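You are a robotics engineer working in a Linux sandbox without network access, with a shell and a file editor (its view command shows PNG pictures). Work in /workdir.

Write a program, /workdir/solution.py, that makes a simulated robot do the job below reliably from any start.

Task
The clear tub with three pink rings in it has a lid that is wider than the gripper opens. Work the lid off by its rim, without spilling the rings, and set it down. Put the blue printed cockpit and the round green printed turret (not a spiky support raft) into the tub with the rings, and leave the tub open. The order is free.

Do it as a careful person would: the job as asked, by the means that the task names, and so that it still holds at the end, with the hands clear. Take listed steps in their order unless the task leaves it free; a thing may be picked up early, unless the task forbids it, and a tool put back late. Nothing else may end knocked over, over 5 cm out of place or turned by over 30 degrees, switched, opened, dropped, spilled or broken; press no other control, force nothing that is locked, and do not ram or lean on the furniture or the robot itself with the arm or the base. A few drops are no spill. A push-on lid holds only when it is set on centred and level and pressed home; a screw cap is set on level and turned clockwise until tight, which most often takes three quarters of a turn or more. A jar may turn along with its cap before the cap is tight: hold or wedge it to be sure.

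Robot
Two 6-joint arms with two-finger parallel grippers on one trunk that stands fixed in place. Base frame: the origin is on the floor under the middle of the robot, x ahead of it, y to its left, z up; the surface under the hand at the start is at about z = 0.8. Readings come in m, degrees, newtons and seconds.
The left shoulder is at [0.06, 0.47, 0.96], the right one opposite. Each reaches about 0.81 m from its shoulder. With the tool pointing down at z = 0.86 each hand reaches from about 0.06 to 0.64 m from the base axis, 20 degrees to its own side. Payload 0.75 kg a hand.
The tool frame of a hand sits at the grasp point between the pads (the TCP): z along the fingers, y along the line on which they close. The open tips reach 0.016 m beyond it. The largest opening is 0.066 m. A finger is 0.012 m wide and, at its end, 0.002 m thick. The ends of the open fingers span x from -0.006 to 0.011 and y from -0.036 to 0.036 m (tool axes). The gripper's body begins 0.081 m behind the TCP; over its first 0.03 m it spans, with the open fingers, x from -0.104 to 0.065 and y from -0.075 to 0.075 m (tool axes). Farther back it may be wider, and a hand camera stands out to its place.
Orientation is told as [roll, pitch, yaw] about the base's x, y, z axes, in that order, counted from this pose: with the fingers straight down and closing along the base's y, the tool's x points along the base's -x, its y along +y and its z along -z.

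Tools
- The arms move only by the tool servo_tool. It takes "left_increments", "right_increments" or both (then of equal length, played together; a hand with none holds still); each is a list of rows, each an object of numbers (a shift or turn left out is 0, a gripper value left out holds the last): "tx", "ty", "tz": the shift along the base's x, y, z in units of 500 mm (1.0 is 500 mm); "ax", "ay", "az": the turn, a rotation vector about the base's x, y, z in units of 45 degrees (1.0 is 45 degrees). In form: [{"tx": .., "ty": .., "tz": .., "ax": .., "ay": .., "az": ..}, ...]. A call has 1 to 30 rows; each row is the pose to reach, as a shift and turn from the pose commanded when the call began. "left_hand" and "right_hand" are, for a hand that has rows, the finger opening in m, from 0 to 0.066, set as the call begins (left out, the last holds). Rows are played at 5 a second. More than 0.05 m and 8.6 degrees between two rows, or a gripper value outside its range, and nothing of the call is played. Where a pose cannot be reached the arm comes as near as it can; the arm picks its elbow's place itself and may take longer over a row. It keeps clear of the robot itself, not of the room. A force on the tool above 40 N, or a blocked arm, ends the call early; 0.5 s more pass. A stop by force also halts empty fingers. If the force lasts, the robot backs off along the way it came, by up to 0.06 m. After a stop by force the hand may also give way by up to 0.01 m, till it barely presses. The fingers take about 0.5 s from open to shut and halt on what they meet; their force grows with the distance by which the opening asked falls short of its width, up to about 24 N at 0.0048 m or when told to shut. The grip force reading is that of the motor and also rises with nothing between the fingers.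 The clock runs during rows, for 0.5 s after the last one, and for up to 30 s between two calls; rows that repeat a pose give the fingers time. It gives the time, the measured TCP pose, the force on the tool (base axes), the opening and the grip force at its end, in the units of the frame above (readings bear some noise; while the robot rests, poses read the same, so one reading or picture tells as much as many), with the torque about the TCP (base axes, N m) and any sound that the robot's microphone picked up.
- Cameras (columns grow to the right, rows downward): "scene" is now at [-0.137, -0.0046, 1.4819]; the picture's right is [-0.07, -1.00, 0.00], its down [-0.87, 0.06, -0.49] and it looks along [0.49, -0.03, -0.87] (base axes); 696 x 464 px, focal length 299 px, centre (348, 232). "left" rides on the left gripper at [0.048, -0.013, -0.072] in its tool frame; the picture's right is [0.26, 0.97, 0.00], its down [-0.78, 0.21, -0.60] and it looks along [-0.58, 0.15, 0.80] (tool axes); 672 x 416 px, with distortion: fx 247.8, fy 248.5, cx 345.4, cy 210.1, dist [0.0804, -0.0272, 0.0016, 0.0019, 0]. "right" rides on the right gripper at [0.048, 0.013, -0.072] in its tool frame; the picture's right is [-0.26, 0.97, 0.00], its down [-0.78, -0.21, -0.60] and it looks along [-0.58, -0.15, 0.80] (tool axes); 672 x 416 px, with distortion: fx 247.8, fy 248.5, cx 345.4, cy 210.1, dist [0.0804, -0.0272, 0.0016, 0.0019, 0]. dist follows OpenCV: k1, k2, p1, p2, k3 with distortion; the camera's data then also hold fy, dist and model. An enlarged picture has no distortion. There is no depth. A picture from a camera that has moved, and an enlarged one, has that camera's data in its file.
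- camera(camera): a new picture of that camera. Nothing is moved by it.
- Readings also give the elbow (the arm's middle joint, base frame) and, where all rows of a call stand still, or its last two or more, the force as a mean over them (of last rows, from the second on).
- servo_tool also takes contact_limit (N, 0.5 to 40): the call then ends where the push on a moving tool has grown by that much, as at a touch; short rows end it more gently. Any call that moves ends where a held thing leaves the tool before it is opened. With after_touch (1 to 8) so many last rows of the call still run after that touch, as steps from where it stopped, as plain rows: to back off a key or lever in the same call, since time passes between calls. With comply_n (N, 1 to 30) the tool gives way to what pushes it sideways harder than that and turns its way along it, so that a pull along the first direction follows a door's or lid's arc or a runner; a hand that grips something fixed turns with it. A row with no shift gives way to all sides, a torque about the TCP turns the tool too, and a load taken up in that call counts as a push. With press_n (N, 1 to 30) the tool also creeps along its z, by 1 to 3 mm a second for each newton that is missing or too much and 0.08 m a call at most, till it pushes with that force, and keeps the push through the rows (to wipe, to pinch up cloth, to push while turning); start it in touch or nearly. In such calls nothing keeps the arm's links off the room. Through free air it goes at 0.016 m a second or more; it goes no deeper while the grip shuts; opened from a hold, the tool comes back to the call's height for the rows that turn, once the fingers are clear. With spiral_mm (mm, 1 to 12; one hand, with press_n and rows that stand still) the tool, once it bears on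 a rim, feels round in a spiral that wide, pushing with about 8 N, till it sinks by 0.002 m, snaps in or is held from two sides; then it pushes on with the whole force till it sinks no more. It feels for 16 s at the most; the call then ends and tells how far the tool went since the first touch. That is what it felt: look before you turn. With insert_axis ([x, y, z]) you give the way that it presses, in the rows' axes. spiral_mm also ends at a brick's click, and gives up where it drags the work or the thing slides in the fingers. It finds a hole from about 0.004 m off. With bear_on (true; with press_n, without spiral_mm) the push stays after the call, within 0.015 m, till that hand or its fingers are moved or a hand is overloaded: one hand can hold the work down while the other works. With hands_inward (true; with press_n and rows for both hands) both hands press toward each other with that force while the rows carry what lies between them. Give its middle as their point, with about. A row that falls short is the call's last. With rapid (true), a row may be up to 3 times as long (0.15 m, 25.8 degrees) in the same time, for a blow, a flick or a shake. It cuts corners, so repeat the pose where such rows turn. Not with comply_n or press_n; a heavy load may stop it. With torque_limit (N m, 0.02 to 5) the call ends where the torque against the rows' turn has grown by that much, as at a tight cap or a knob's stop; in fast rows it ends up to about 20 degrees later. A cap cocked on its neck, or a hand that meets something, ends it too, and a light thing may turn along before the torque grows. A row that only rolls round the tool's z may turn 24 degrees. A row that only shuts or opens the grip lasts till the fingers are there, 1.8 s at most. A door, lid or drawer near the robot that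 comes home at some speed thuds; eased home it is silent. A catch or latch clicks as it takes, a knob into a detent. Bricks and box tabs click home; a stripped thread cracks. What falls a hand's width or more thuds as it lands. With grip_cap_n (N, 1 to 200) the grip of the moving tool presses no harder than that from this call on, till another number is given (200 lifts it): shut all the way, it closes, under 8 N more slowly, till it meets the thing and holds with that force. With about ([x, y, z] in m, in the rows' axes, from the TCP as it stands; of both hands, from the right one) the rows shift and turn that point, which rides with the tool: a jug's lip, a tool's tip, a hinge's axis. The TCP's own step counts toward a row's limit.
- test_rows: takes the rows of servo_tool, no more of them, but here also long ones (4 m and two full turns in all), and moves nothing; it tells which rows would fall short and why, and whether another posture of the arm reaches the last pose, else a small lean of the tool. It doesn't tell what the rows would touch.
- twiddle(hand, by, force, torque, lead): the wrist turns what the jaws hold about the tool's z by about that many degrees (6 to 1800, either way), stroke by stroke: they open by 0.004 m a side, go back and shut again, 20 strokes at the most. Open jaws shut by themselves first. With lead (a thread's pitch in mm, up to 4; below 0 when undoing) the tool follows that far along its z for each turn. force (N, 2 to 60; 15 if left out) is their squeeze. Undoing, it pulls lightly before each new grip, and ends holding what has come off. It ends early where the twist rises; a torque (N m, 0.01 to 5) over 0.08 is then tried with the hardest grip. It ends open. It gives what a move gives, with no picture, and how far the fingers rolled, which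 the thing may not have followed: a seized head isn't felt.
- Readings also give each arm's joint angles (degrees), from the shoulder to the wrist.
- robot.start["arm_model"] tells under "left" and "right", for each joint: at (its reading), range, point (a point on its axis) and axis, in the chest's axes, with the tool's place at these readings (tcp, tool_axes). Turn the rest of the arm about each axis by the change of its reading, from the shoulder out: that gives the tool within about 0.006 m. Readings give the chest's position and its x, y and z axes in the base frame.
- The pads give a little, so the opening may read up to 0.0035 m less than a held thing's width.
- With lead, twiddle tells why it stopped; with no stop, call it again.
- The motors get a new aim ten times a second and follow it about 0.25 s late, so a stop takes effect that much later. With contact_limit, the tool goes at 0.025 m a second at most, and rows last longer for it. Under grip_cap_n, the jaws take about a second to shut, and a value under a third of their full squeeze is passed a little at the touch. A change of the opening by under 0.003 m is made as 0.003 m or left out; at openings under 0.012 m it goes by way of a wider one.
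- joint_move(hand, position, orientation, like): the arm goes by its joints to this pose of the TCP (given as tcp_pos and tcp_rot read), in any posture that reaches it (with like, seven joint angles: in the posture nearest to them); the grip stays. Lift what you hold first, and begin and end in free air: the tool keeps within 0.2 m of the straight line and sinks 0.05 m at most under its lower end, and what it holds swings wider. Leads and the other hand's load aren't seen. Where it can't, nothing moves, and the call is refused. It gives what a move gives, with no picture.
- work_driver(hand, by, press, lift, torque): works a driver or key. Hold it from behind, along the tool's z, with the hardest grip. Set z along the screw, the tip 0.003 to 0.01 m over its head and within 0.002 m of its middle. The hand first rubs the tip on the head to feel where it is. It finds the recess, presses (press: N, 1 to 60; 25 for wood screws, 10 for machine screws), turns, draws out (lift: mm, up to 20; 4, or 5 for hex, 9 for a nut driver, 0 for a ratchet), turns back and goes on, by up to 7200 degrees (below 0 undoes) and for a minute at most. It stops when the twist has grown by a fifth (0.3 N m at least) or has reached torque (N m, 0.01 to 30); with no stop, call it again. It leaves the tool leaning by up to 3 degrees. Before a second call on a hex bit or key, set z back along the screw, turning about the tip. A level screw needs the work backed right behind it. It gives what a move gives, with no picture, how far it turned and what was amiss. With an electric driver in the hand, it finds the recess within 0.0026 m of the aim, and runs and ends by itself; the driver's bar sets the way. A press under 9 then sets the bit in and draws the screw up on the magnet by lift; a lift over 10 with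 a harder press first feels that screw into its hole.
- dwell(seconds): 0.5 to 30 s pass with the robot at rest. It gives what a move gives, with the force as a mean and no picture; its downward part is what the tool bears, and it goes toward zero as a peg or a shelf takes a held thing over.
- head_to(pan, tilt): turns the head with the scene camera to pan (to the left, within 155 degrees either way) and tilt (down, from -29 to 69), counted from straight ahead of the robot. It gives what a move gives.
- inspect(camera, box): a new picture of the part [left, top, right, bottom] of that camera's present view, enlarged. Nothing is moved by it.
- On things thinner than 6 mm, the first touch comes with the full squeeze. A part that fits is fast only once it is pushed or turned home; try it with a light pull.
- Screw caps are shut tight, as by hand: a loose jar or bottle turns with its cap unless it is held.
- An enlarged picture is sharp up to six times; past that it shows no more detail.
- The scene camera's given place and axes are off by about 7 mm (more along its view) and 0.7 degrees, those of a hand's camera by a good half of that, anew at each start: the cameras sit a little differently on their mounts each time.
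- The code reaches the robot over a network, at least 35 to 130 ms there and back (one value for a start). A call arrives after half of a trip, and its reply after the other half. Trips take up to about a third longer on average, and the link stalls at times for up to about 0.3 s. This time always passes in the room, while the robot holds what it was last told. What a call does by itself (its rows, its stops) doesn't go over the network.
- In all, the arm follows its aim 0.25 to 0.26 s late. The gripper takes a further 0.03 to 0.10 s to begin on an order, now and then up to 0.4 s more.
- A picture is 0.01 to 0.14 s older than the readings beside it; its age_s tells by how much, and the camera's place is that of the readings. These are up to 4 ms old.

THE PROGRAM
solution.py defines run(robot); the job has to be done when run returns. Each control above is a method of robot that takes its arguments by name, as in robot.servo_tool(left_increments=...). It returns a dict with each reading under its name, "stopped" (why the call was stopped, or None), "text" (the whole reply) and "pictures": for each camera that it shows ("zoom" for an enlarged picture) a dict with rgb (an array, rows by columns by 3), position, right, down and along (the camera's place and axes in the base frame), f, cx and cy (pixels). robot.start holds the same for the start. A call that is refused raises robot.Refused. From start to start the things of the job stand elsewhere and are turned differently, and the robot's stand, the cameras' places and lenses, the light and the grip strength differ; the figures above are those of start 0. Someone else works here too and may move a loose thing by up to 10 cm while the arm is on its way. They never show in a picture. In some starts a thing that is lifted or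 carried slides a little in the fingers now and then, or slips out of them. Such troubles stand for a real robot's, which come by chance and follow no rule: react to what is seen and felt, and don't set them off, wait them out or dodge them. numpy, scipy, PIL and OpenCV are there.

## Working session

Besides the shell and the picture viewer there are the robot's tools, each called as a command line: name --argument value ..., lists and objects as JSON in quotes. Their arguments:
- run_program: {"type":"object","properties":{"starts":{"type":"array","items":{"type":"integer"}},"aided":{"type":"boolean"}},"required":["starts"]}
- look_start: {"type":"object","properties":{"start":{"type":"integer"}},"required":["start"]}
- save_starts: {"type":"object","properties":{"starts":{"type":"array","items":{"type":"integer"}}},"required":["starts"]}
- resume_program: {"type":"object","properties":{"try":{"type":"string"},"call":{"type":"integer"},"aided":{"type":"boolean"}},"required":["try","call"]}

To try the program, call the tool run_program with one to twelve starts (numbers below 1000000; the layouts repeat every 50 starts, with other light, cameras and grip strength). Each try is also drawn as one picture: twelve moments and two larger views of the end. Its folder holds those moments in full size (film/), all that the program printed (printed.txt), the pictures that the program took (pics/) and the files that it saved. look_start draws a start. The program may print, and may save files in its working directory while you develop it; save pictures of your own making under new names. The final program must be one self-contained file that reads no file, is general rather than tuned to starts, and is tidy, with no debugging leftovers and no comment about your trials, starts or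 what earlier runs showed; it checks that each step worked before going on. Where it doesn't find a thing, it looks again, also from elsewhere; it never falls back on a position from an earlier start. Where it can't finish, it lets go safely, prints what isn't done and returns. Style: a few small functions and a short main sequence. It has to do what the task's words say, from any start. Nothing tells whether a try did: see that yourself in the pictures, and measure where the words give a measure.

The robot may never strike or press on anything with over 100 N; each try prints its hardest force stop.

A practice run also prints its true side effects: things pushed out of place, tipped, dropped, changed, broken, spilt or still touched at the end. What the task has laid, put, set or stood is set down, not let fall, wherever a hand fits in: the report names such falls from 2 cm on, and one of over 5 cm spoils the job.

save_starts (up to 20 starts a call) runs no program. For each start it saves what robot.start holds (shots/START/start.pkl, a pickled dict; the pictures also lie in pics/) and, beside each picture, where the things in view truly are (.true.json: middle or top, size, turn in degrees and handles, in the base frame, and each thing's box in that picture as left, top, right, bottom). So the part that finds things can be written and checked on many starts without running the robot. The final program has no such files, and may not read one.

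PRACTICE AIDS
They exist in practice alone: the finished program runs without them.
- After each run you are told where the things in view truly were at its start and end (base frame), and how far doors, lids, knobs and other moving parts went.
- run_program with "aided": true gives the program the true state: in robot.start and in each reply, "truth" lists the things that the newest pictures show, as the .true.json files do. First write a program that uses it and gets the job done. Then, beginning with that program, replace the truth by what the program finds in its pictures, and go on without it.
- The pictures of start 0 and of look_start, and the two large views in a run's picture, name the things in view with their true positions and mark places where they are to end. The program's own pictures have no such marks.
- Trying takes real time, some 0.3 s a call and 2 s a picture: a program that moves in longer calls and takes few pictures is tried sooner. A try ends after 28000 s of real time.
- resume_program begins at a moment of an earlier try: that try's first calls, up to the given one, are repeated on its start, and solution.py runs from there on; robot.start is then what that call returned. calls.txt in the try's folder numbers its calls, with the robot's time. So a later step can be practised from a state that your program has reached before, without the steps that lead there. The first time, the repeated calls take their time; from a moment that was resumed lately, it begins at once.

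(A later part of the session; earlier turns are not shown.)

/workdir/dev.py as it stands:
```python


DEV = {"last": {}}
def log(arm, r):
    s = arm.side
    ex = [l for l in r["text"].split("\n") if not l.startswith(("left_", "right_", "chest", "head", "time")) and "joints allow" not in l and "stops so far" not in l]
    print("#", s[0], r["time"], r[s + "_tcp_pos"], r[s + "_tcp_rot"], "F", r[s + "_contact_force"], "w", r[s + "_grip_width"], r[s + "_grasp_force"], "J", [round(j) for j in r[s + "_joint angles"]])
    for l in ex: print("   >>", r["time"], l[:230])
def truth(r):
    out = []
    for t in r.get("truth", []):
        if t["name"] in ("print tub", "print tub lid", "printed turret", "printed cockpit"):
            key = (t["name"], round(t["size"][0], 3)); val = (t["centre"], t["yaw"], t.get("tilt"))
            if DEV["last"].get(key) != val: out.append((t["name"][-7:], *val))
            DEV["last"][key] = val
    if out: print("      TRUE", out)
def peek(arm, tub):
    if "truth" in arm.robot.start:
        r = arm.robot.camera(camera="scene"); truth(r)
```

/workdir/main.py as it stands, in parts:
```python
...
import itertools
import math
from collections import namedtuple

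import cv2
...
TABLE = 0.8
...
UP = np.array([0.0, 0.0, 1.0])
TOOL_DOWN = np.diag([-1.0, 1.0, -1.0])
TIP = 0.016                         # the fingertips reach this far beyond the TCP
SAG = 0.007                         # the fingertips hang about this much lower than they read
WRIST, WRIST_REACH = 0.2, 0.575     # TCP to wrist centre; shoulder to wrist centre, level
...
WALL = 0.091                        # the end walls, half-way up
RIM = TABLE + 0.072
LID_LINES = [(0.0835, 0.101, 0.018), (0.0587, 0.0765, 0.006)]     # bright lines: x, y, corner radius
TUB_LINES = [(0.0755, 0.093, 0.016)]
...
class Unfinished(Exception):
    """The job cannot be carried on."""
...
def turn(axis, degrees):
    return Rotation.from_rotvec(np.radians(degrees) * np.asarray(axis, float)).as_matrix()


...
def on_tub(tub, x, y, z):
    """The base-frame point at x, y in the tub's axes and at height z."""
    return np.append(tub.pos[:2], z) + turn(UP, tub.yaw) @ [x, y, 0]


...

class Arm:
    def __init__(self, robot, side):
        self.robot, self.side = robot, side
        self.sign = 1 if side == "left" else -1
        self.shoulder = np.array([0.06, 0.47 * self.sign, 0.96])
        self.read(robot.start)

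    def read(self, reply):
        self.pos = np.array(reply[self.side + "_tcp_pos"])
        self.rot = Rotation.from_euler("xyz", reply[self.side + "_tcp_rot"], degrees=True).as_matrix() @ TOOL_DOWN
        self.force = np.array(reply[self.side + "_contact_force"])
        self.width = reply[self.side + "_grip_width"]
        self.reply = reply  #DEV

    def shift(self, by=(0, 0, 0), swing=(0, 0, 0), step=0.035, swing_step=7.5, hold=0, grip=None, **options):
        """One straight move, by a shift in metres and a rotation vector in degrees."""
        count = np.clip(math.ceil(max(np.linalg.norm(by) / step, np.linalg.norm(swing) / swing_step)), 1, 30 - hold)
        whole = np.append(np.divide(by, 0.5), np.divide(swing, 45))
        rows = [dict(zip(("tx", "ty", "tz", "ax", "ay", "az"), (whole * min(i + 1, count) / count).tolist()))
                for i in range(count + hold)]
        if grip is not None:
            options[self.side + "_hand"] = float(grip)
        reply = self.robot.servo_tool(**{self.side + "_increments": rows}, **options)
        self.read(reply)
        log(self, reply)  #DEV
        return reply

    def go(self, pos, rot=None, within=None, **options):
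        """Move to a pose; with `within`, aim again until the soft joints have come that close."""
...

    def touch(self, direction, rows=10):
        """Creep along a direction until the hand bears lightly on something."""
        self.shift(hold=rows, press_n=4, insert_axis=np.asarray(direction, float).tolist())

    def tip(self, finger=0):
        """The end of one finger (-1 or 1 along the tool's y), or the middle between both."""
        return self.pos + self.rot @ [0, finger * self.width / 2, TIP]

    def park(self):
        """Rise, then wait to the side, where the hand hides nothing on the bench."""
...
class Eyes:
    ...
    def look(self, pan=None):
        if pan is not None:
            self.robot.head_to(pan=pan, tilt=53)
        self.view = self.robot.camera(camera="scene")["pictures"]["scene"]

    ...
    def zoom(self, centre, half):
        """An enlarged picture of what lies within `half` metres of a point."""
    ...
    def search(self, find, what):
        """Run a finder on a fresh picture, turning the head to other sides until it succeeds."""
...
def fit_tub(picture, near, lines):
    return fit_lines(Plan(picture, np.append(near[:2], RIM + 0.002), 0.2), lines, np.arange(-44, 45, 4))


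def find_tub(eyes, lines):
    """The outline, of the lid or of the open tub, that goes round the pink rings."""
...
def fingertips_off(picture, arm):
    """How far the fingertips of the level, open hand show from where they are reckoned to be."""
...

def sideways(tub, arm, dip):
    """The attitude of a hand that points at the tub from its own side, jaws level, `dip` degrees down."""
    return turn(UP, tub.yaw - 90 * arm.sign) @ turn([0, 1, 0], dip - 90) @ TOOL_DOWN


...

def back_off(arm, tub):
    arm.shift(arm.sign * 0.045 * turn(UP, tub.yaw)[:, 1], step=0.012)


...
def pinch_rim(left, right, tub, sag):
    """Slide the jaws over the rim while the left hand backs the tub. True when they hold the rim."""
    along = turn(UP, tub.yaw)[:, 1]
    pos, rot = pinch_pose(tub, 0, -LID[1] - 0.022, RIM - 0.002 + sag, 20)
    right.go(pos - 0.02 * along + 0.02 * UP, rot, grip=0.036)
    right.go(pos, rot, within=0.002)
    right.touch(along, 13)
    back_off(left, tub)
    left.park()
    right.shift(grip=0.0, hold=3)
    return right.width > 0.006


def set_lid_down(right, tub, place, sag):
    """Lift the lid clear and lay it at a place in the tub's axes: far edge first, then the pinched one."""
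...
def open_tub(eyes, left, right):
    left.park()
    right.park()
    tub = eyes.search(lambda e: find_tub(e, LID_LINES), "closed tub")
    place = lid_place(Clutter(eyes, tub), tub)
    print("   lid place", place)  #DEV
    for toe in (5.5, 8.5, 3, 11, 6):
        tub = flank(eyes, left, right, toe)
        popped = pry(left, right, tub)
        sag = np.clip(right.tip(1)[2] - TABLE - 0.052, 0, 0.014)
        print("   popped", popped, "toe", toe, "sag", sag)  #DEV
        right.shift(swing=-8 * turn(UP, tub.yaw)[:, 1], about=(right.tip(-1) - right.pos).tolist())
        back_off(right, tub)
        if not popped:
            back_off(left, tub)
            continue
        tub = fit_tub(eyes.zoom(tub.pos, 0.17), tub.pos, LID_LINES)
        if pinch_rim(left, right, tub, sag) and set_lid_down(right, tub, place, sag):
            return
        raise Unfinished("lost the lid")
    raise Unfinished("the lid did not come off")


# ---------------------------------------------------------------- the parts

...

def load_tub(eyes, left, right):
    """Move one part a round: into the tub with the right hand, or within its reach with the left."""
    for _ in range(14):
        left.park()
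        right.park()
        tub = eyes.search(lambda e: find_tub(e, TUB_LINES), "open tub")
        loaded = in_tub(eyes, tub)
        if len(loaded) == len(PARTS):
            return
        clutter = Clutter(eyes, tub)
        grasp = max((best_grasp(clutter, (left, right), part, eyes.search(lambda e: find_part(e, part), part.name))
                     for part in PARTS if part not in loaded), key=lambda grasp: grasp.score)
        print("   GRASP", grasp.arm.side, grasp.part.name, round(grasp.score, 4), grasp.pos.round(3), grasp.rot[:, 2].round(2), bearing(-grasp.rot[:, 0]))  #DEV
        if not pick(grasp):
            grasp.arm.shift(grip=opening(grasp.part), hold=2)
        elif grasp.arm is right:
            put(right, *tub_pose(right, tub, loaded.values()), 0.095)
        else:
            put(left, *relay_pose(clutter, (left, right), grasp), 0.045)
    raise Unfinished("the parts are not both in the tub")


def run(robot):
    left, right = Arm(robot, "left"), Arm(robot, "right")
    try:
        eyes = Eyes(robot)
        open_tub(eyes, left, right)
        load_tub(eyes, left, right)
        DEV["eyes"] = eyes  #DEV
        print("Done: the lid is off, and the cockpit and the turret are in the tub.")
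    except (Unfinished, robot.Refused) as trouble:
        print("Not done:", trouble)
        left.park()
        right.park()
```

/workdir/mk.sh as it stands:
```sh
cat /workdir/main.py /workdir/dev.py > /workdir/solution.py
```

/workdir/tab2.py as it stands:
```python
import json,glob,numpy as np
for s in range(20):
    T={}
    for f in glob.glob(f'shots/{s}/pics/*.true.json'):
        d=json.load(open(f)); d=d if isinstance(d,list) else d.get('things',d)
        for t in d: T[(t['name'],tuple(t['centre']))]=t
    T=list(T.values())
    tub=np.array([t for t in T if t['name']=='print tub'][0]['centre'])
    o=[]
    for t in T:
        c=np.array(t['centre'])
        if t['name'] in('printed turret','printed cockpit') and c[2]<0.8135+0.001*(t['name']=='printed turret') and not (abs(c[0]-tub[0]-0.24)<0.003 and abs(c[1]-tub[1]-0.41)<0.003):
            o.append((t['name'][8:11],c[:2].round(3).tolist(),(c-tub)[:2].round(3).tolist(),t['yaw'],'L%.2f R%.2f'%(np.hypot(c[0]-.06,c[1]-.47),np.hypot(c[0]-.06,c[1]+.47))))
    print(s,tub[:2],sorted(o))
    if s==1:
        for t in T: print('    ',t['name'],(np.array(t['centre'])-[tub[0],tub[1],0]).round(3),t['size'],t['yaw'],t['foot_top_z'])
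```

```bash
cd /workdir && python - <<'EOF'
import re
s=open('main.py').read()
s=s.replace('''import math
from collections''','''import math
import re
from collections''')
s=s.replace('''class Arm:
    def __init__(self, robot, side):
        self.robot, self.side = robot, side
''','''class Arm:
    def __init__(self, robot, side, sounds):
        self.robot, self.side, self.sounds = robot, side, sounds
''')
s=s.replace('''        self.read(reply)
        log(self, reply)  #DEV
''','''        self.read(reply)
        self.sounds += re.findall(r"pop|snap", " ".join(re.findall(r"heard:.*", reply["text"])))
        log(self, reply)  #DEV
''')
s=s.replace('''    def touch(self, direction, rows=10):
        """Creep along''','''    def stride(self, pos, rot, length=0.012):
        """Move in short strides, aiming anew at each, so that the soft joints keep to the line."""
        for aim in np.linspace(self.pos, pos, 1 + math.ceil(np.linalg.norm(pos - self.pos) / length))[1:]:
            self.go(aim, rot)

    def touch(self, direction, rows=10):
        """Creep along''')
a=s.index('def sideways(tub, arm, dip):'); b=s.index('def back_off(arm, tub):')
s=s[:a]+'''def side_pose(tub, arm, gap, toe=0):
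    """The pose of an open hand that points at its end wall from `gap` away, jaws level, below the rim.

    The left hand faces the wall with both fingertips; the right one leads with its far fingertip by `toe` degrees.
    """
    dip, lead = (40, 0) if arm.side == "left" else (30, -OPEN / 2)
    rot = turn(UP, tub.yaw - 90 * arm.sign + toe) @ turn([0, 1, 0], dip - 90) @ TOOL_DOWN
    return on_tub(tub, 0.017, arm.sign * (WALL + gap), TABLE + 0.037 + SAG) - rot @ [0, lead, TIP], rot


def flank(eyes, left, right):
    """Bring both open hands beside the end walls of the tub. Returns the tub as it then stands."""
    for _ in range(4):
        left.park()
        right.park()
        tub = eyes.search(lambda e: find_tub(e, LID_LINES), "closed tub")
        for arm, gap, opening in ((left, 0.08, 0.056), (right, 0.065, OPEN)):
            pos, rot = side_pose(tub, arm, gap)
            arm.go(pos + 0.13 * UP, rot, grip=opening)
            arm.go(pos + 0.03 * UP, rot)
            arm.go(pos + 0.015 * UP, rot)
        picture = eyes.zoom(tub.pos, 0.2)
        now = fit_tub(picture, tub.pos, LID_LINES)
        print("   now", now)  #DEV
        if now.score > 0.2 and np.linalg.norm(now.pos - tub.pos) < 0.012 and abs(now.yaw - tub.yaw) < 4:
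            off = fingertips_off(picture, right)
            eyes.skew = eyes.skew + off
            return now._replace(pos=now.pos - off)
    raise Unfinished("the tub does not stay where I see it")


def lid_loose(arm):
    """The lid pops as it comes loose, and snaps if it takes again."""
    return arm.sounds[-1:] == ["pop"]


def squeeze(right, tub, swing=(0, 0, 0)):
    """Keep the right hand's far fingertip pressed on the wall while the hand turns about it."""
    along = turn(UP, tub.yaw)[:, 1]
    right.shift(along * np.clip(0.0006 * (CLAMP + 2 + right.force @ along), -0.003, 0.004), swing,
                swing_step=2, about=(right.tip(-1) - right.pos).tolist())
    return -right.force @ along


def clamp(eyes, right, tub, toe):
    """Push the tub against the left fingertips with one of the right ones. Returns the tub as it then stands."""
    right.stride(*side_pose(tub, right, 0.028, toe))
    right.stride(*side_pose(tub, right, 0.012, toe))
    right.touch(turn(UP, tub.yaw)[:, 1], 12)
    for _ in range(10):
        if lid_loose(right) or squeeze(right, tub) > CLAMP:
            break
    tub = fit_tub(eyes.zoom(tub.pos, 0.17), tub.pos, LID_LINES)
    print("   clamped", tub)  #DEV
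    return tub


def pry(right, tub, toe):
    """Roll the right hand about its far fingertip, which holds the wall down, so that the near one lifts the rim."""
    squeeze(right, tub, Rotation.from_matrix(side_pose(tub, right, 0, toe)[1] @ right.rot.T).as_rotvec(degrees=True))
    for _ in range(10):
        if lid_loose(right) or right.tip(1)[2] > RIM:
            return
        squeeze(right, tub, 3.5 * turn(UP, tub.yaw)[:, 1])
        print("   A", right.tip(-1).round(4), "B", right.tip(1).round(4))  #DEV


'''+s[b:]
a=s.index('    for toe in (5.5, 8.5'); b=s.index('# ---------------------------------------------------------------- the parts')
s=s[:a]+'''    tub = flank(eyes, left, right)
    left.stride(*side_pose(tub, left, 0.025))
    left.stride(*side_pose(tub, left, -0.003))
    for toe in (6, 2.5, 9.5, -1, 13, 4, 8):
        tub = clamp(eyes, right, tub, toe)
        pry(right, tub, toe)
        sag = np.clip(right.tip(1)[2] - TABLE - 0.052, 0.002, 0.014)
        print("   popped", lid_loose(right), "toe", toe, "sag", sag)  #DEV
        right.shift(swing=-8 * turn(UP, tub.yaw)[:, 1], about=(right.tip(-1) - right.pos).tolist())
        back_off(right, tub)
        if not lid_loose(right):
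            right.go(*side_pose(tub, right, 0.05, toe))
            continue
        tub = fit_tub(eyes.zoom(tub.pos, 0.17), tub.pos, LID_LINES)
        if pinch_rim(left, right, tub, sag) and set_lid_down(right, tub, place, sag):
            return
        raise Unfinished("lost the lid")
    raise Unfinished("the lid did not come off")


'''+s[b:]
s=s.replace('''SAG = 0.007 ''','''OPEN = 0.066
CLAMP = 16                          # newtons on the tub's wall while the lid is pried
SAG = 0.007 ''')
s=s.replace('''    left, right = Arm(robot, "left"), Arm(robot, "right")
''','''    sounds = []
    left, right = Arm(robot, "left", sounds), Arm(robot, "right", sounds)
''')
s=s.replace("right.go(pos - 0.02 * along + 0.02 * UP, rot, grip=0.036)\n    right.go(pos, rot, within=0.002)","right.go(pos - 0.025 * along + 0.01 * UP, rot, grip=0.046)\n    right.stride(pos, rot)")
s=s.replace("        load_tub(eyes, left, right)\n","        right.park(); eyes.look(); eyes.zoom([0.38, -0.22, 0.85], 0.3); eyes.search(lambda e: find_tub(e, TUB_LINES), 'x'); return  #DEV\n        load_tub(eyes, left, right)\n")
open('main.py','w').write(s)
EOF
./mk.sh; python tab2.py 2>/dev/null | head -24
```

```text
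0 [ 0.33 -0.1 ] [('coc', [0.375, 0.044], [0.045, 0.144], -170.0, 'L0.53 R0.60'), ('tur', [0.401, 0.211], [0.071, 0.311], -140.0, 'L0.43 R0.76')]
1 [ 0.33 -0.2 ] [('coc', [0.328, 0.091], [-0.002, 0.291], -130.0, 'L0.46 R0.62'), ('tur', [0.423, 0.075], [0.093, 0.275], 180.0, 'L0.54 R0.65')]
     print tub [0.    0.    0.836] [0.189, 0.154, 0.072] -90.0 [0.8, 0.872]
     printed cockpit [-0.002  0.291  0.812] [0.032, 0.053, 0.024] -130.0 [0.8, 0.824]
     printed turret [0.093 0.275 0.814] [0.038, 0.037, 0.029] 180.0 [0.8, 0.829]
     print tub lid [0.   0.   0.87] [0.205, 0.17, 0.011] -90.0 [0.864, 0.875]
     printed collar [-0.037 -0.001  0.825] [0.046, 0.044, 0.029] -91.0 [0.803, 0.847]
     printed collar [-0.036  0.051  0.825] [0.046, 0.044, 0.029] -91.0 [0.803, 0.847]
     printed collar [-0.037 -0.053  0.825] [0.046, 0.044, 0.029] -91.0 [0.803, 0.847]
     support raft [0.155 0.305 0.81 ] [0.05, 0.028, 0.02] -110.0 [0.8, 0.82]
     turret print [0.26  0.232 0.921] [0.042, 0.044, 0.037] -90.0 [0.902, 0.939]
     cockpit print [0.26  0.17  0.918] [0.042, 0.044, 0.031] -90.0 [0.902, 0.933]
     loaded build plate [0.26  0.2   0.856] [0.132, 0.08, 0.092] -90.0 [0.81, 0.902]
     printed cockpit [0.24  0.41  0.814] [0.03, 0.048, 0.022] -70.0 [0.803, 0.825]
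     plastic scraper [0.218 0.041 0.803] [0.112, 0.048, 0.006] -15.0 [0.8, 0.806]
     printed hull [ 0.22  -0.13   0.815] [0.13, 0.078, 0.03] -90.0 [0.8, 0.83]
     steel parts tray [0.24 0.45 0.81] [0.192, 0.132, 0.02] -88.0 [0.8, 0.82]
     support raft [ 0.155 -0.225  0.812] [0.05, 0.028, 0.024] -50.0 [0.8, 0.824]
2 [ 0.38 -0.15] [('coc', [0.381, 0.054], [0.001, 0.204], 29.0, 'L0.53 R0.61'), ('tur', [0.418, 0.213], [0.038, 0.363], 50.0, 'L0.44 R0.77')]
3 [ 0.33 -0.1 ] [('coc', [0.245, 0.162], [-0.085, 0.262], -73.0, 'L0.36 R0.66'), ('tur', [0.466, 0.134], [0.136, 0.234], 128.0, 'L0.53 R0.73')]
4 [ 0.38 -0.1 ] [('coc', [0.345, 0.037], [-0.035, 0.137], -180.0, 'L0.52 R0.58'), ('tur', [0.491, 0.271], [0.111, 0.371], 19.0, 'L0.47 R0.86')]
5 [ 0.38 -0.2 ] [('coc', [0.365, -0.005], [-0.015, 0.195], -169.0, 'L0.56 R0.56'), ('tur', [0.397, 0.114], [0.017, 0.314], -174.0, 'L0.49 R0.67')]
6 [ 0.43 -0.15] [('coc', [0.347, 0.07], [-0.083, 0.22], 85.0, 'L0.49 R0.61'), ('tur', [0.385, 0.162], [-0.045, 0.312], 78.0, 'L0.45 R0.71')]
7 [ 0.38 -0.2 ] [('coc', [0.274, 0.133], [-0.106, 0.333], 63.0, 'L0.40 R0.64'), ('tur', [0.471, 0.124], [0.091, 0.324], 72.0, 'L0.54 R0.72')]
```

run_program --starts '[0,9,4,7]' --aided true

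```text
start 0: the program ran to its end; ended at 203 s after 180 calls; force stops 0; side effects: none; picture: runs/015_start0/film.png
truly, at the start (base frame, m): print tub middle [0.33, -0.1, 0.836], turned -90.0 degrees; printed cockpit middle [0.375, 0.044, 0.812], turned -170.0 degrees; printed turret middle [0.401, 0.211, 0.814], turned -140.0 degrees; print tub lid middle [0.33, -0.1, 0.87], turned -90.0 degrees; printed collar middle [0.293, -0.101, 0.825], turned -91.0 degrees; printed collar middle [0.293, -0.153, 0.825], turned -91.0 degrees; printed collar middle [0.294, -0.049, 0.825], turned -91.0 degrees; cockpit print middle [0.59, 0.07, 0.918], turned -90.0 degrees; turret print middle [0.59, 0.132, 0.921], turned -90.0 degrees; support raft middle [0.485, 0.205, 0.81], turned -110.0 degrees; loaded build plate middle [0.59, 0.1, 0.856], turned -90.0 degrees; support raft middle [0.485, -0.325, 0.812], turned -50.0 degrees; plastic scraper middle [0.548, -0.06, 0.803], turned -15.0 degrees; printed hull middle [0.55, -0.23, 0.815], turned -90.0 degrees; printed cockpit middle [0.57, 0.31, 0.814], turned -70.0 degrees
truly, at the end (base frame, m): print tub middle [0.357, -0.116, 0.836], turned -92.0 degrees; printed cockpit middle [0.375, 0.044, 0.812], turned -170.0 degrees; printed turret middle [0.401, 0.211, 0.814], turned -140.0 degrees; masking tape middle [0.49, -0.475, 0.809], turned -90.0 degrees; support raft middle [0.485, -0.325, 0.812], turned -50.0 degrees; sponge middle [0.51, -0.56, 0.816]; printed collar middle [0.318, -0.168, 0.825], turned -93.0 degrees; beaker middle [0.59, -0.4, 0.845], turned -90.0 degrees; print tub lid middle [0.358, -0.115, 0.869], turned -92.0 degrees; steel parts tray middle [0.57, 0.35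, 0.81], turned -88.0 degrees; printed collar middle [0.52, 0.66, 0.813], turned -50.0 degrees; printed collar middle [0.321, -0.116, 0.825], turned -93.0 degrees; printed cockpit middle [0.57, 0.31, 0.814], turned -70.0 degrees; support raft middle [0.485, 0.205, 0.81], turned -110.0 degrees; stirring bar middle [0.61, -0.53, 0.805], turned -70.0 degrees; printed hull middle [0.55, -0.23, 0.815], turned -90.0 degrees
truly, parts that move: kitchen scale tare button slides from 0 (shut) to 2 (open) mm: -0 at the start, -0 to -0 on the way, -0 at the end
32(0.4166293))
# r 180.8 [0.3474, -0.2174, 0.8516] [-0.5, -59.5, 97.8] F [-12.6, -14.5, 8.8] w 0.0654 0.0 J [15, 23, 0, 128, 80, 60, -146]
# r 181.8 [0.3486, -0.2162, 0.8535] [6.8, -59.9, 91.7] F [-13.8, -16.5, 9.9] w 0.0651 0.1 J [15, 24, 0, 126, 78, 62, -141]
   A [ 0.3785 -0.1982  0.8436] B [ 0.3141 -0.2068  0.8475]
# r 182.8 [0.3489, -0.2156, 0.8548] [13.4, -60.2, 85.8] F [-12.4, -14.4, 9.2] w 0.0654 0.0 J [14, 24, 0, 124, 77, 64, -138]
   A [ 0.3784 -0.1976  0.8433] B [ 0.314  -0.2061  0.8508]
# r 183.8 [0.3502, -0.2143, 0.8565] [20.0, -59.8, 80.2] F [-12.9, -19.7, 10.9] w 0.0651 0.2 J [14, 25, 0, 123, 75, 66, -133]
   A [ 0.3788 -0.1963  0.8433] B [ 0.3152 -0.2048  0.8545]
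# r 184.9 [0.3508, -0.2141, 0.8581] [27.3, -58.9, 73.9] F [-13.6, -15.3, 8.7] w 0.0651 0.1 J [14, 26, 0, 121, 74, 68, -129]
   A [ 0.3785 -0.1961  0.843 ] B [ 0.3158 -0.2046  0.8585]
# r 185.9 [0.3515, -0.2139, 0.86] [33.5, -57.8, 68.6] F [-13.3, -17.0, 8.3] w 0.0651 0.0 J [14, 27, 0, 120, 73, 70, -125]
   A [ 0.3782 -0.1959  0.8433] B [ 0.3166 -0.2044  0.8625]
# r 186.9 [0.3526, -0.2135, 0.8613] [39.5, -56.4, 63.5] F [-13.4, -18.4, 9.5] w 0.0651 0.1 J [14, 28, 0, 118, 72, 72, -122]
   A [ 0.3783 -0.1955  0.843 ] B [ 0.3179 -0.204   0.8659]
# r 187.9 [0.3538, -0.2131, 0.8631] [45.1, -54.8, 58.9] F [-12.8, -19.3, 10.1] w 0.0645 0.1 J [14, 29, 0, 117, 71, 74, -118]
   A [ 0.378  -0.1951  0.8434] B [ 0.3197 -0.2036  0.8698]
# r 188.9 [0.3547, -0.2131, 0.8647] [49.9, -52.8, 54.9] F [-13.4, -15.4, 8.8] w 0.0651 0.0 J [13, 30, 0, 116, 70, 76, -115]
   A [ 0.378  -0.1952  0.8434] B [ 0.3209 -0.2035  0.8735]
   popped False toe 8 sag 0.014
# r 189.9 [0.3536, -0.2131, 0.8558] [39.9, -56.1, 63.6] F [12.2, -10.8, -2.2] w 0.0651 0.2 J [14, 29, 0, 118, 72, 72, -122]
# r 191.4 [0.3474, -0.2476, 0.8538] [40.1, -56.5, 63.9] F [12.1, 4.0, -9.6] w 0.066 0.1 J [8, 29, 0, 120, 68, 74, -125]
# r 192.6 [0.3461, -0.2616, 0.853] [0.2, -60.0, 98.6] F [10.9, 1.0, -8.2] w 0.066 0.1 J [7, 22, 0, 129, 73, 65, -148]
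Not done: the lid did not come off
# l 194.3 [0.3518, 0.0015, 0.9777] [-2.3, -48.3, -88.0] F [-2.6, 2.6, -7.8] w 0.0561 0.0 J [47, 20, 0, 92, 51, 42, -74]
# l 197.7 [0.2825, 0.4453, 1.0817] [0.9, -0.7, -7.2] F [-0.2, -1.5, -9.7] w 0.066 0.1 J [7, -26, 0, 111, -1, 94, 0]
# r 199.3 [0.3472, -0.2627, 0.996] [1.0, -60.0, 97.6] F [-2.7, 0.6, -8.1] w 0.066 0.1 J [7, 1, 0, 122, 63, 76, -120]
# r 202.9 [0.282, -0.4485, 1.0684] [-0.7, 0.2, 7.6] F [-8.8, -1.8, -9.8] w 0.066 0.1 J [6, -26, 0, 113, -1, 92, -2]

start 9: the program ran to its end; ended at 88 s after 74 calls; force stops 0; side effects: none; picture: runs/015_start9/film.png
truly, at the start (base frame, m): print tub middle [0.38, -0.15, 0.836], turned -90.0 degrees; printed cockpit middle [0.429, 0.038, 0.812], turned -86.0 degrees; printed turret middle [0.344, 0.021, 0.814], turned -38.0 degrees; print tub lid middle [0.38, -0.15, 0.87], turned -90.0 degrees; printed collar middle [0.343, -0.203, 0.825], turned -91.0 degrees; printed collar middle [0.343, -0.151, 0.825], turned -91.0 degrees; printed collar middle [0.344, -0.099, 0.825], turned -91.0 degrees; support raft middle [0.535, -0.375, 0.812], turned -50.0 degrees; printed hull middle [0.6, -0.28, 0.815], turned -90.0 degrees; support raft middle [0.535, 0.155, 0.81], turned -110.0 degrees; cockpit print middle [0.64, 0.02, 0.918], turned -90.0 degrees; turret print middle [0.64, 0.082, 0.921], turned -90.0 degrees; plastic scraper middle [0.598, -0.109, 0.803], turned -15.0 degrees; loaded build plate middle [0.64, 0.05, 0.856], turned -90.0 degrees; beaker middle [0.64, -0.45, 0.845], turned -90.0 degrees; masking tape middle [0.54, -0.525, 0.809], turned -90.0 degrees
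truly, at the end (base frame, m): print tub middle [0.382, -0.136, 0.836], turned -89.0 degrees; printed cockpit middle [0.429, 0.038, 0.812], turned -86.0 degrees; printed turret middle [0.344, 0.021, 0.814], turned -38.0 degrees; print tub lid middle [0.389, -0.366, 0.805], turned -90.0 degrees; printed collar middle [0.345, -0.189, 0.825], turned -90.0 degrees; support raft middle [0.535, -0.375, 0.812], turned -50.0 degrees; masking tape middle [0.54, -0.525, 0.809], turned -90.0 degrees; printed collar middle [0.345, -0.137, 0.825], turned -90.0 degrees; sponge middle [0.56, -0.61, 0.816]; beaker middle [0.64, -0.45, 0.845], turned -90.0 degrees; printed collar middle [0.57, 0.61, 0.813], turned -50.0 degrees; printed hull middle [0.6, -0.28, 0.815], turned -90.0 degrees; printed collar middle [0.345, -0.086, 0.825], turned -90.0 degrees
truly, parts that move: kitchen scale tare button slides from 0 (shut) to 2 (open) mm: -0 at the start, -0 to -0 on the way, -0 at the end; stirrer knob turns from 0 (shut) to 180 (open) degrees: 0 at the start, 0 to 0 on the way, 0 at the end
-1.6, -1.1] w 0.046 0.0 J [1, 22, 0, 126, 80, 73, -58]
# r 54.9 [0.3853, -0.2695, 0.887] [69.9, -0.7, 0.2] F [-5.8, -0.9, 4.7] w 0.046 0.0 J [2, 23, 0, 126, 81, 72, -58]
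# r 58.3 [0.3845, -0.2489, 0.8851] [70.1, -0.5, 0.2] F [-11.4, -7.6, 6.4] w 0.0459 0.0 J [6, 24, 0, 126, 84, 70, -58]
# l 59.7 [0.3951, 0.0031, 0.8353] [-1.3, -48.7, -89.2] F [13.1, -13.3, -8.9] w 0.056 0.0 J [43, 38, 0, 92, 72, 36, -102]
# l 61.4 [0.3992, 0.0004, 0.9957] [-2.3, -48.4, -88.4] F [-1.0, -0.7, -8.8] w 0.056 0.1 J [43, 25, 0, 81, 48, 49, -71]
# l 64.8 [0.2822, 0.4463, 1.0824] [1.2, -0.6, -7.3] F [1.9, -1.4, -9.5] w 0.066 0.0 J [7, -26, 0, 111, -1, 94, 0]
# r 66.7 [0.3854, -0.2467, 0.8852] [70.1, -0.5, 0.3] F [-9.0, -1.3, 4.7] w 0.0132 22.1 J [6, 24, 0, 126, 85, 70, -58]
# r 68.1 [0.3833, -0.2329, 0.9193] [73.1, 1.6, 0.2] F [-2.5, -0.5, -8.7] w 0.0107 22.3 J [8, 20, 0, 125, 86, 72, -52]
      TRUE [('int tub', [0.382, -0.136, 0.836], -89.0, 0), ('tub lid', [0.384, -0.127, 0.891], -89.0, 13)]
# r 69.7 [0.3852, -0.2296, 0.9771] [79.7, 0.3, 0.8] F [-1.9, 0.8, -11.2] w 0.0102 21.3 J [8, 14, 0, 124, 88, 78, -47]
      TRUE [('tub lid', [0.385, -0.122, 0.955], -89.0, 10)]
# r 73.7 [0.3902, -0.4676, 0.9928] [81.5, -1.5, 0.1] F [-12.0, 8.1, 1.7] w 0.0102 22.2 J [-31, 20, 0, 112, 62, 106, -50]
      TRUE [('tub lid', [0.393, -0.36, 0.974], -90.0, 9)]
# r 75.9 [0.39, -0.4677, 0.9016] [69.9, -1.1, 0.7] F [3.5, -3.3, 6.2] w 0.0102 22.2 J [-29, 27, 0, 114, 55, 92, -58]
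      TRUE [('tub lid', [0.391, -0.365, 0.861], -90.0, 20)]
# r 77.5 [0.3876, -0.471, 0.8643] [60.4, -0.1, 0.1] F [4.4, -5.1, 6.5] w 0.0122 22.3 J [-28, 27, 0, 116, 51, 82, -57]
      TRUE [('tub lid', [0.389, -0.365, 0.831], -90.0, 15)]
# r 78.9 [0.3881, -0.4745, 0.8364] [51.9, 0.0, 0.6] F [2.6, -2.6, 5.1] w 0.0138 22.2 J [-26, 27, 0, 117, 47, 74, -56]
      TRUE [('tub lid', [0.389, -0.366, 0.816], -90.0, 6)]
# r 81.3 [0.3881, -0.4745, 0.8361] [51.8, -0.1, 0.6] F [-1.6, 2.1, -0.3] w 0.0238 0.0 J [-26, 27, 0, 117, 47, 73, -56]
      TRUE [('tub lid', [0.389, -0.366, 0.805], -90.0, 0)]
# r 83.3 [0.3837, -0.5113, 0.8445] [51.8, 0.6, 0.9] F [-12.3, 8.9, 3.5] w 0.0238 0.1 J [-31, 27, 0, 113, 42, 78, -56]
# r 84.9 [0.3872, -0.5139, 0.9886] [52.5, 2.4, 0.9] F [0.3, 1.4, -9.4] w 0.0238 0.0 J [-31, 12, 0, 104, 42, 98, -38]
# r 87.2 [0.2845, -0.4494, 1.0704] [-0.5, -0.4, 6.9] F [13.0, 1.1, 6.0] w 0.066 0.1 J [6, -26, 0, 113, 0, 92, -1]
   tub Seen(pos=array([ 0.354, -0.128,  0.874]), yaw=np.float64(0.5), score=np.float32(0.2625283))

start 4: the program ran to its end; ended at 196 s after 184 calls; force stops 0; side effects: none; picture: runs/015_start4/film.png
truly, at the start (base frame, m): print tub middle [0.38, -0.1, 0.836], turned -90.0 degrees; printed cockpit middle [0.345, 0.037, 0.812], turned -180.0 degrees; printed turret middle [0.491, 0.271, 0.814], turned 19.0 degrees; print tub lid middle [0.38, -0.1, 0.87], turned -90.0 degrees; printed collar middle [0.343, -0.101, 0.825], turned -91.0 degrees; printed collar middle [0.344, -0.049, 0.825], turned -91.0 degrees; printed collar middle [0.343, -0.153, 0.825], turned -91.0 degrees; support raft middle [0.535, 0.205, 0.81], turned -110.0 degrees; turret print middle [0.64, 0.132, 0.921], turned -90.0 degrees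; cockpit print middle [0.64, 0.07, 0.918], turned -90.0 degrees; loaded build plate middle [0.64, 0.1, 0.856], turned -90.0 degrees; plastic scraper middle [0.598, -0.059, 0.803], turned -15.0 degrees; printed cockpit middle [0.62, 0.31, 0.814], turned -70.0 degrees; support raft middle [0.535, -0.325, 0.812], turned -50.0 degrees; printed hull middle [0.6, -0.23, 0.815], turned -90.0 degrees; steel parts tray middle [0.62, 0.35, 0.81], turned -88.0 degrees
truly, at the end (base frame, m): print tub middle [0.417, -0.096, 0.836], turned -86.0 degrees; printed cockpit middle [0.347, 0.042, 0.812], turned -178.0 degrees; printed turret middle [0.491, 0.271, 0.814], turned 19.0 degrees; masking tape middle [0.54, -0.475, 0.809], turned -90.0 degrees; support raft middle [0.535, -0.325, 0.812], turned -50.0 degrees; printed collar middle [0.386, -0.155, 0.825], turned -88.0 degrees; sponge middle [0.56, -0.56, 0.816]; print tub lid middle [0.417, -0.097, 0.869], turned -86.0 degrees; beaker middle [0.64, -0.4, 0.845], turned -90.0 degrees; printed collar middle [0.383, -0.099, 0.825], turned -87.0 degrees; support raft middle [0.535, 0.205, 0.81], turned -110.0 degrees; printed collar middle [0.57, 0.66, 0.813], turned -50.0 degrees; steel parts tray middle [0.62, 0.35, 0.81], turned -88.0 degrees
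truly, parts that move: kitchen scale tare button slides from 0 (shut) to 2 (open) mm: -0 at the start, -0 to -0 on the way, -0 at the end
.7, 92.7] F [-11.5, -16.2, 5.7] w 0.0661 0.0 J [18, 29, 0, 114, 77, 62, -134]
   A [ 0.4182 -0.1642  0.8417] B [ 0.3528 -0.1735  0.8454]
# r 175.8 [0.3892, -0.1818, 0.8528] [13.4, -59.7, 86.7] F [-10.5, -15.8, 6.2] w 0.0661 0.0 J [18, 30, 0, 112, 75, 64, -130]
   A [ 0.4187 -0.1634  0.8411] B [ 0.3538 -0.1729  0.8488]
# r 176.8 [0.3905, -0.1814, 0.855] [19.7, -59.5, 81.0] F [-11.1, -16.7, 5.6] w 0.0661 0.1 J [18, 31, 0, 111, 74, 66, -126]
   A [ 0.4194 -0.1631  0.8417] B [ 0.355  -0.1724  0.853 ]
# r 177.7 [0.3913, -0.1808, 0.8565] [26.1, -59.0, 75.3] F [-9.6, -16.4, 5.6] w 0.0661 0.1 J [17, 32, 0, 110, 74, 67, -123]
   A [ 0.4195 -0.1626  0.8416] B [ 0.3557 -0.1716  0.8566]
# r 178.7 [0.3931, -0.1805, 0.8589] [32.6, -57.8, 69.9] F [-12.5, -19.5, 6.8] w 0.0661 0.2 J [17, 33, 0, 108, 72, 70, -119]
   A [ 0.4202 -0.1622  0.8422] B [ 0.3576 -0.1714  0.8612]
# r 179.7 [0.3931, -0.1803, 0.8601] [38.9, -56.7, 64.3] F [-10.7, -16.4, 6.5] w 0.0661 0.0 J [17, 34, 0, 107, 72, 72, -115]
   A [ 0.4193 -0.1621  0.8419] B [ 0.3579 -0.171   0.8647]
# r 180.6 [0.3956, -0.1803, 0.8623] [44.4, -55.0, 59.8] F [-11.0, -19.2, 7.2] w 0.0661 0.0 J [17, 35, 0, 105, 71, 74, -111]
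   A [ 0.4206 -0.1621  0.8425] B [ 0.3607 -0.1711  0.869 ]
# r 181.6 [0.3958, -0.1803, 0.8625] [49.0, -53.2, 56.0] F [-9.8, -17.1, 5.6] w 0.0661 0.1 J [16, 36, 0, 104, 71, 76, -108]
   A [ 0.4196 -0.1621  0.8413] B [ 0.3613 -0.171   0.8712]
# r 182.5 [0.3976, -0.1801, 0.8649] [53.9, -51.0, 52.0] F [-11.4, -17.4, 5.9] w 0.0661 0.0 J [16, 37, 0, 102, 71, 78, -105]
   A [ 0.42   -0.162   0.8422] B [ 0.3638 -0.1707  0.8758]
   popped False toe 8 sag 0.014
# r 183.5 [0.3928, -0.1807, 0.8512] [45.5, -54.2, 59.7] F [12.8, -12.6, -5.0] w 0.0661 0.1 J [17, 36, 0, 104, 71, 74, -112]
# r 184.9 [0.385, -0.2108, 0.8511] [46.5, -54.0, 59.9] F [11.7, 4.5, -9.2] w 0.0661 0.1 J [13, 35, 0, 107, 68, 77, -114]
# r 186.2 [0.3855, -0.229, 0.8549] [0.2, -60.4, 99.7] F [12.2, 2.0, -8.7] w 0.0661 0.1 J [11, 27, 0, 118, 73, 65, -141]
Not done: the lid did not come off
# l 187.8 [0.3777, 0.0153, 0.9762] [-2.2, -48.3, -88.2] F [-1.6, 0.9, -8.9] w 0.056 0.1 J [44, 21, 0, 90, 52, 45, -76]
# l 190.9 [0.2814, 0.4461, 1.0819] [1.0, -0.3, -7.4] F [2.3, -0.7, -8.5] w 0.0661 0.1 J [7, -26, 0, 111, -1, 95, 0]
# r 192.5 [0.3885, -0.229, 0.9962] [0.4, -60.2, 99.0] F [-1.2, 1.5, -8.1] w 0.0661 0.0 J [11, 9, 0, 112, 64, 74, -116]
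# r 196.1 [0.281, -0.4483, 1.0705] [-1.0, 0.5, 7.8] F [-3.7, 0.1, -8.6] w 0.0661 0.1 J [6, -26, 0, 113, -1, 93, -1]

start 7: the program ran to its end; ended at 86 s after 71 calls; force stops 0; side effects: none; picture: runs/015_start7/film.png
truly, at the start (base frame, m): print tub middle [0.38, -0.2, 0.836], turned -90.0 degrees; printed cockpit middle [0.274, 0.133, 0.812], turned 63.0 degrees; printed turret middle [0.471, 0.124, 0.814], turned 72.0 degrees; print tub lid middle [0.38, -0.2, 0.87], turned -90.0 degrees; printed collar middle [0.344, -0.149, 0.825], turned -91.0 degrees; printed collar middle [0.343, -0.201, 0.825], turned -91.0 degrees; printed collar middle [0.343, -0.253, 0.825], turned -91.0 degrees; support raft middle [0.535, 0.105, 0.81], turned -110.0 degrees; turret print middle [0.64, 0.032, 0.921], turned -90.0 degrees; cockpit print middle [0.64, -0.03, 0.918], turned -90.0 degrees; loaded build plate middle [0.64, 0.0, 0.856], turned -90.0 degrees
truly, at the end (base frame, m): print tub middle [0.38, -0.177, 0.836], turned -90.0 degrees; printed cockpit middle [0.274, 0.133, 0.812], turned 63.0 degrees; printed turret middle [0.471, 0.124, 0.814], turned 72.0 degrees; print tub lid middle [0.382, -0.405, 0.805], turned -94.0 degrees; printed collar middle [0.342, -0.23, 0.825], turned -92.0 degrees; support raft middle [0.535, -0.425, 0.812], turned -50.0 degrees; printed collar middle [0.343, -0.178, 0.825], turned -92.0 degrees; masking tape middle [0.54, -0.575, 0.809], turned -90.0 degrees; printed collar middle [0.345, -0.125, 0.825], turned -92.0 degrees; printed collar middle [0.57, 0.56, 0.813], turned -50.0 degrees; printed hull middle [0.6, -0.33, 0.815], turned -90.0 degrees; beaker middle [0.64, -0.5, 0.845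], turned -90.0 degrees; sponge middle [0.56, -0.66, 0.816]
truly, parts that move: kitchen scale tare button slides from 0 (shut) to 2 (open) mm: -0 at the start, -0 to -0 on the way, -0 at the end; stirrer knob turns from 0 (shut) to 180 (open) degrees: 0 at the start, 0 to 0 on the way, 0 at the end
 r 53.1 [0.3622, -0.3092, 0.8757] [69.9, -0.3, -0.5] F [1.7, -1.6, 4.3] w 0.0459 0.1 J [-5, 23, 0, 132, 77, 74, -63]
# r 56.5 [0.3632, -0.2877, 0.8742] [69.9, -0.3, -0.7] F [5.5, -5.3, 4.6] w 0.0459 0.0 J [-1, 23, 0, 132, 81, 72, -63]
# l 58.0 [0.3778, -0.0436, 0.8343] [-1.4, -49.2, -89.0] F [10.8, -12.4, -8.3] w 0.0559 0.1 J [49, 42, 0, 85, 70, 33, -96]
# l 59.6 [0.3811, -0.0472, 0.9958] [-2.2, -48.8, -88.4] F [-1.1, -0.4, -8.4] w 0.0559 0.1 J [48, 29, 0, 74, 44, 47, -63]
# l 63.2 [0.2824, 0.4478, 1.0846] [1.2, -0.8, -7.1] F [2.0, -0.3, -7.7] w 0.0659 0.0 J [7, -26, 0, 110, -1, 95, 0]
# r 64.9 [0.3615, -0.2852, 0.8742] [70.2, -0.4, -0.5] F [-4.1, 0.0, 5.8] w 0.0129 32.9 J [-1, 23, 0, 132, 81, 72, -64]
# r 66.3 [0.3617, -0.2713, 0.917] [73.3, 1.6, -1.1] F [4.3, -0.4, -7.8] w 0.0104 32.6 J [1, 17, 0, 132, 83, 75, -56]
      TRUE [('int tub', [0.381, -0.177, 0.836], -91.0, 0), ('tub lid', [0.383, -0.168, 0.898], -92.0, 14)]
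# r 67.9 [0.3614, -0.2698, 0.9668] [79.7, 0.8, 0.1] F [-3.6, 0.4, -9.6] w 0.01 33.5 J [1, 12, 0, 131, 84, 82, -51]
      TRUE [('int tub', [0.38, -0.177, 0.836], -90.0, 0), ('tub lid', [0.379, -0.165, 0.956], -90.0, 11)]
# r 71.9 [0.3627, -0.5073, 0.9816] [81.1, -1.4, -0.6] F [-10.3, 9.4, 2.1] w 0.01 33.0 J [-38, 21, 0, 112, 56, 109, -54]
      TRUE [('tub lid', [0.381, -0.403, 0.973], -91.0, 9)]
# r 74.0 [0.3635, -0.506, 0.8934] [69.8, -0.8, -0.8] F [4.0, -4.3, 4.4] w 0.01 33.4 J [-37, 27, 0, 115, 50, 94, -61]
      TRUE [('tub lid', [0.383, -0.405, 0.862], -92.0, 20)]
# r 75.6 [0.3631, -0.511, 0.8582] [60.3, -0.7, -0.2] F [4.0, -6.1, 6.9] w 0.0118 33.3 J [-36, 28, 0, 116, 46, 84, -62]
      TRUE [('tub lid', [0.384, -0.406, 0.834], -93.0, 14)]
# r 77.0 [0.3603, -0.5141, 0.8277] [52.1, 0.0, -0.3] F [4.6, -4.4, 5.5] w 0.0133 33.1 J [-34, 28, 0, 118, 43, 75, -61]
      TRUE [('tub lid', [0.383, -0.405, 0.817], -94.0, 5)]
# r 78.7 [0.3589, -0.514, 0.8256] [51.7, 0.7, -0.9] F [3.3, -2.0, 3.5] w 0.0241 0.1 J [-34, 28, 0, 118, 43, 74, -60]
      TRUE [('tub lid', [0.382, -0.405, 0.805], -94.0, 0)]
# r 80.7 [0.3558, -0.5487, 0.8344] [51.9, 1.1, -0.7] F [-10.5, 9.0, 3.5] w 0.0241 0.1 J [-38, 28, 0, 114, 39, 79, -60]
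# r 82.3 [0.3562, -0.551, 0.9901] [52.8, 2.6, -0.6] F [-2.0, 2.3, -8.0] w 0.0241 0.0 J [-39, 11, 0, 105, 38, 101, -42]
# r 84.6 [0.2838, -0.4509, 1.0684] [-0.7, -0.3, 6.6] F [10.4, 0.0, 3.9] w 0.0659 0.1 J [6, -26, 0, 113, -1, 92, -1]
   tub Seen(pos=array([ 0.364, -0.158,  0.874]), yaw=np.float64(0.0), score=np.float32(0.22381271))
```

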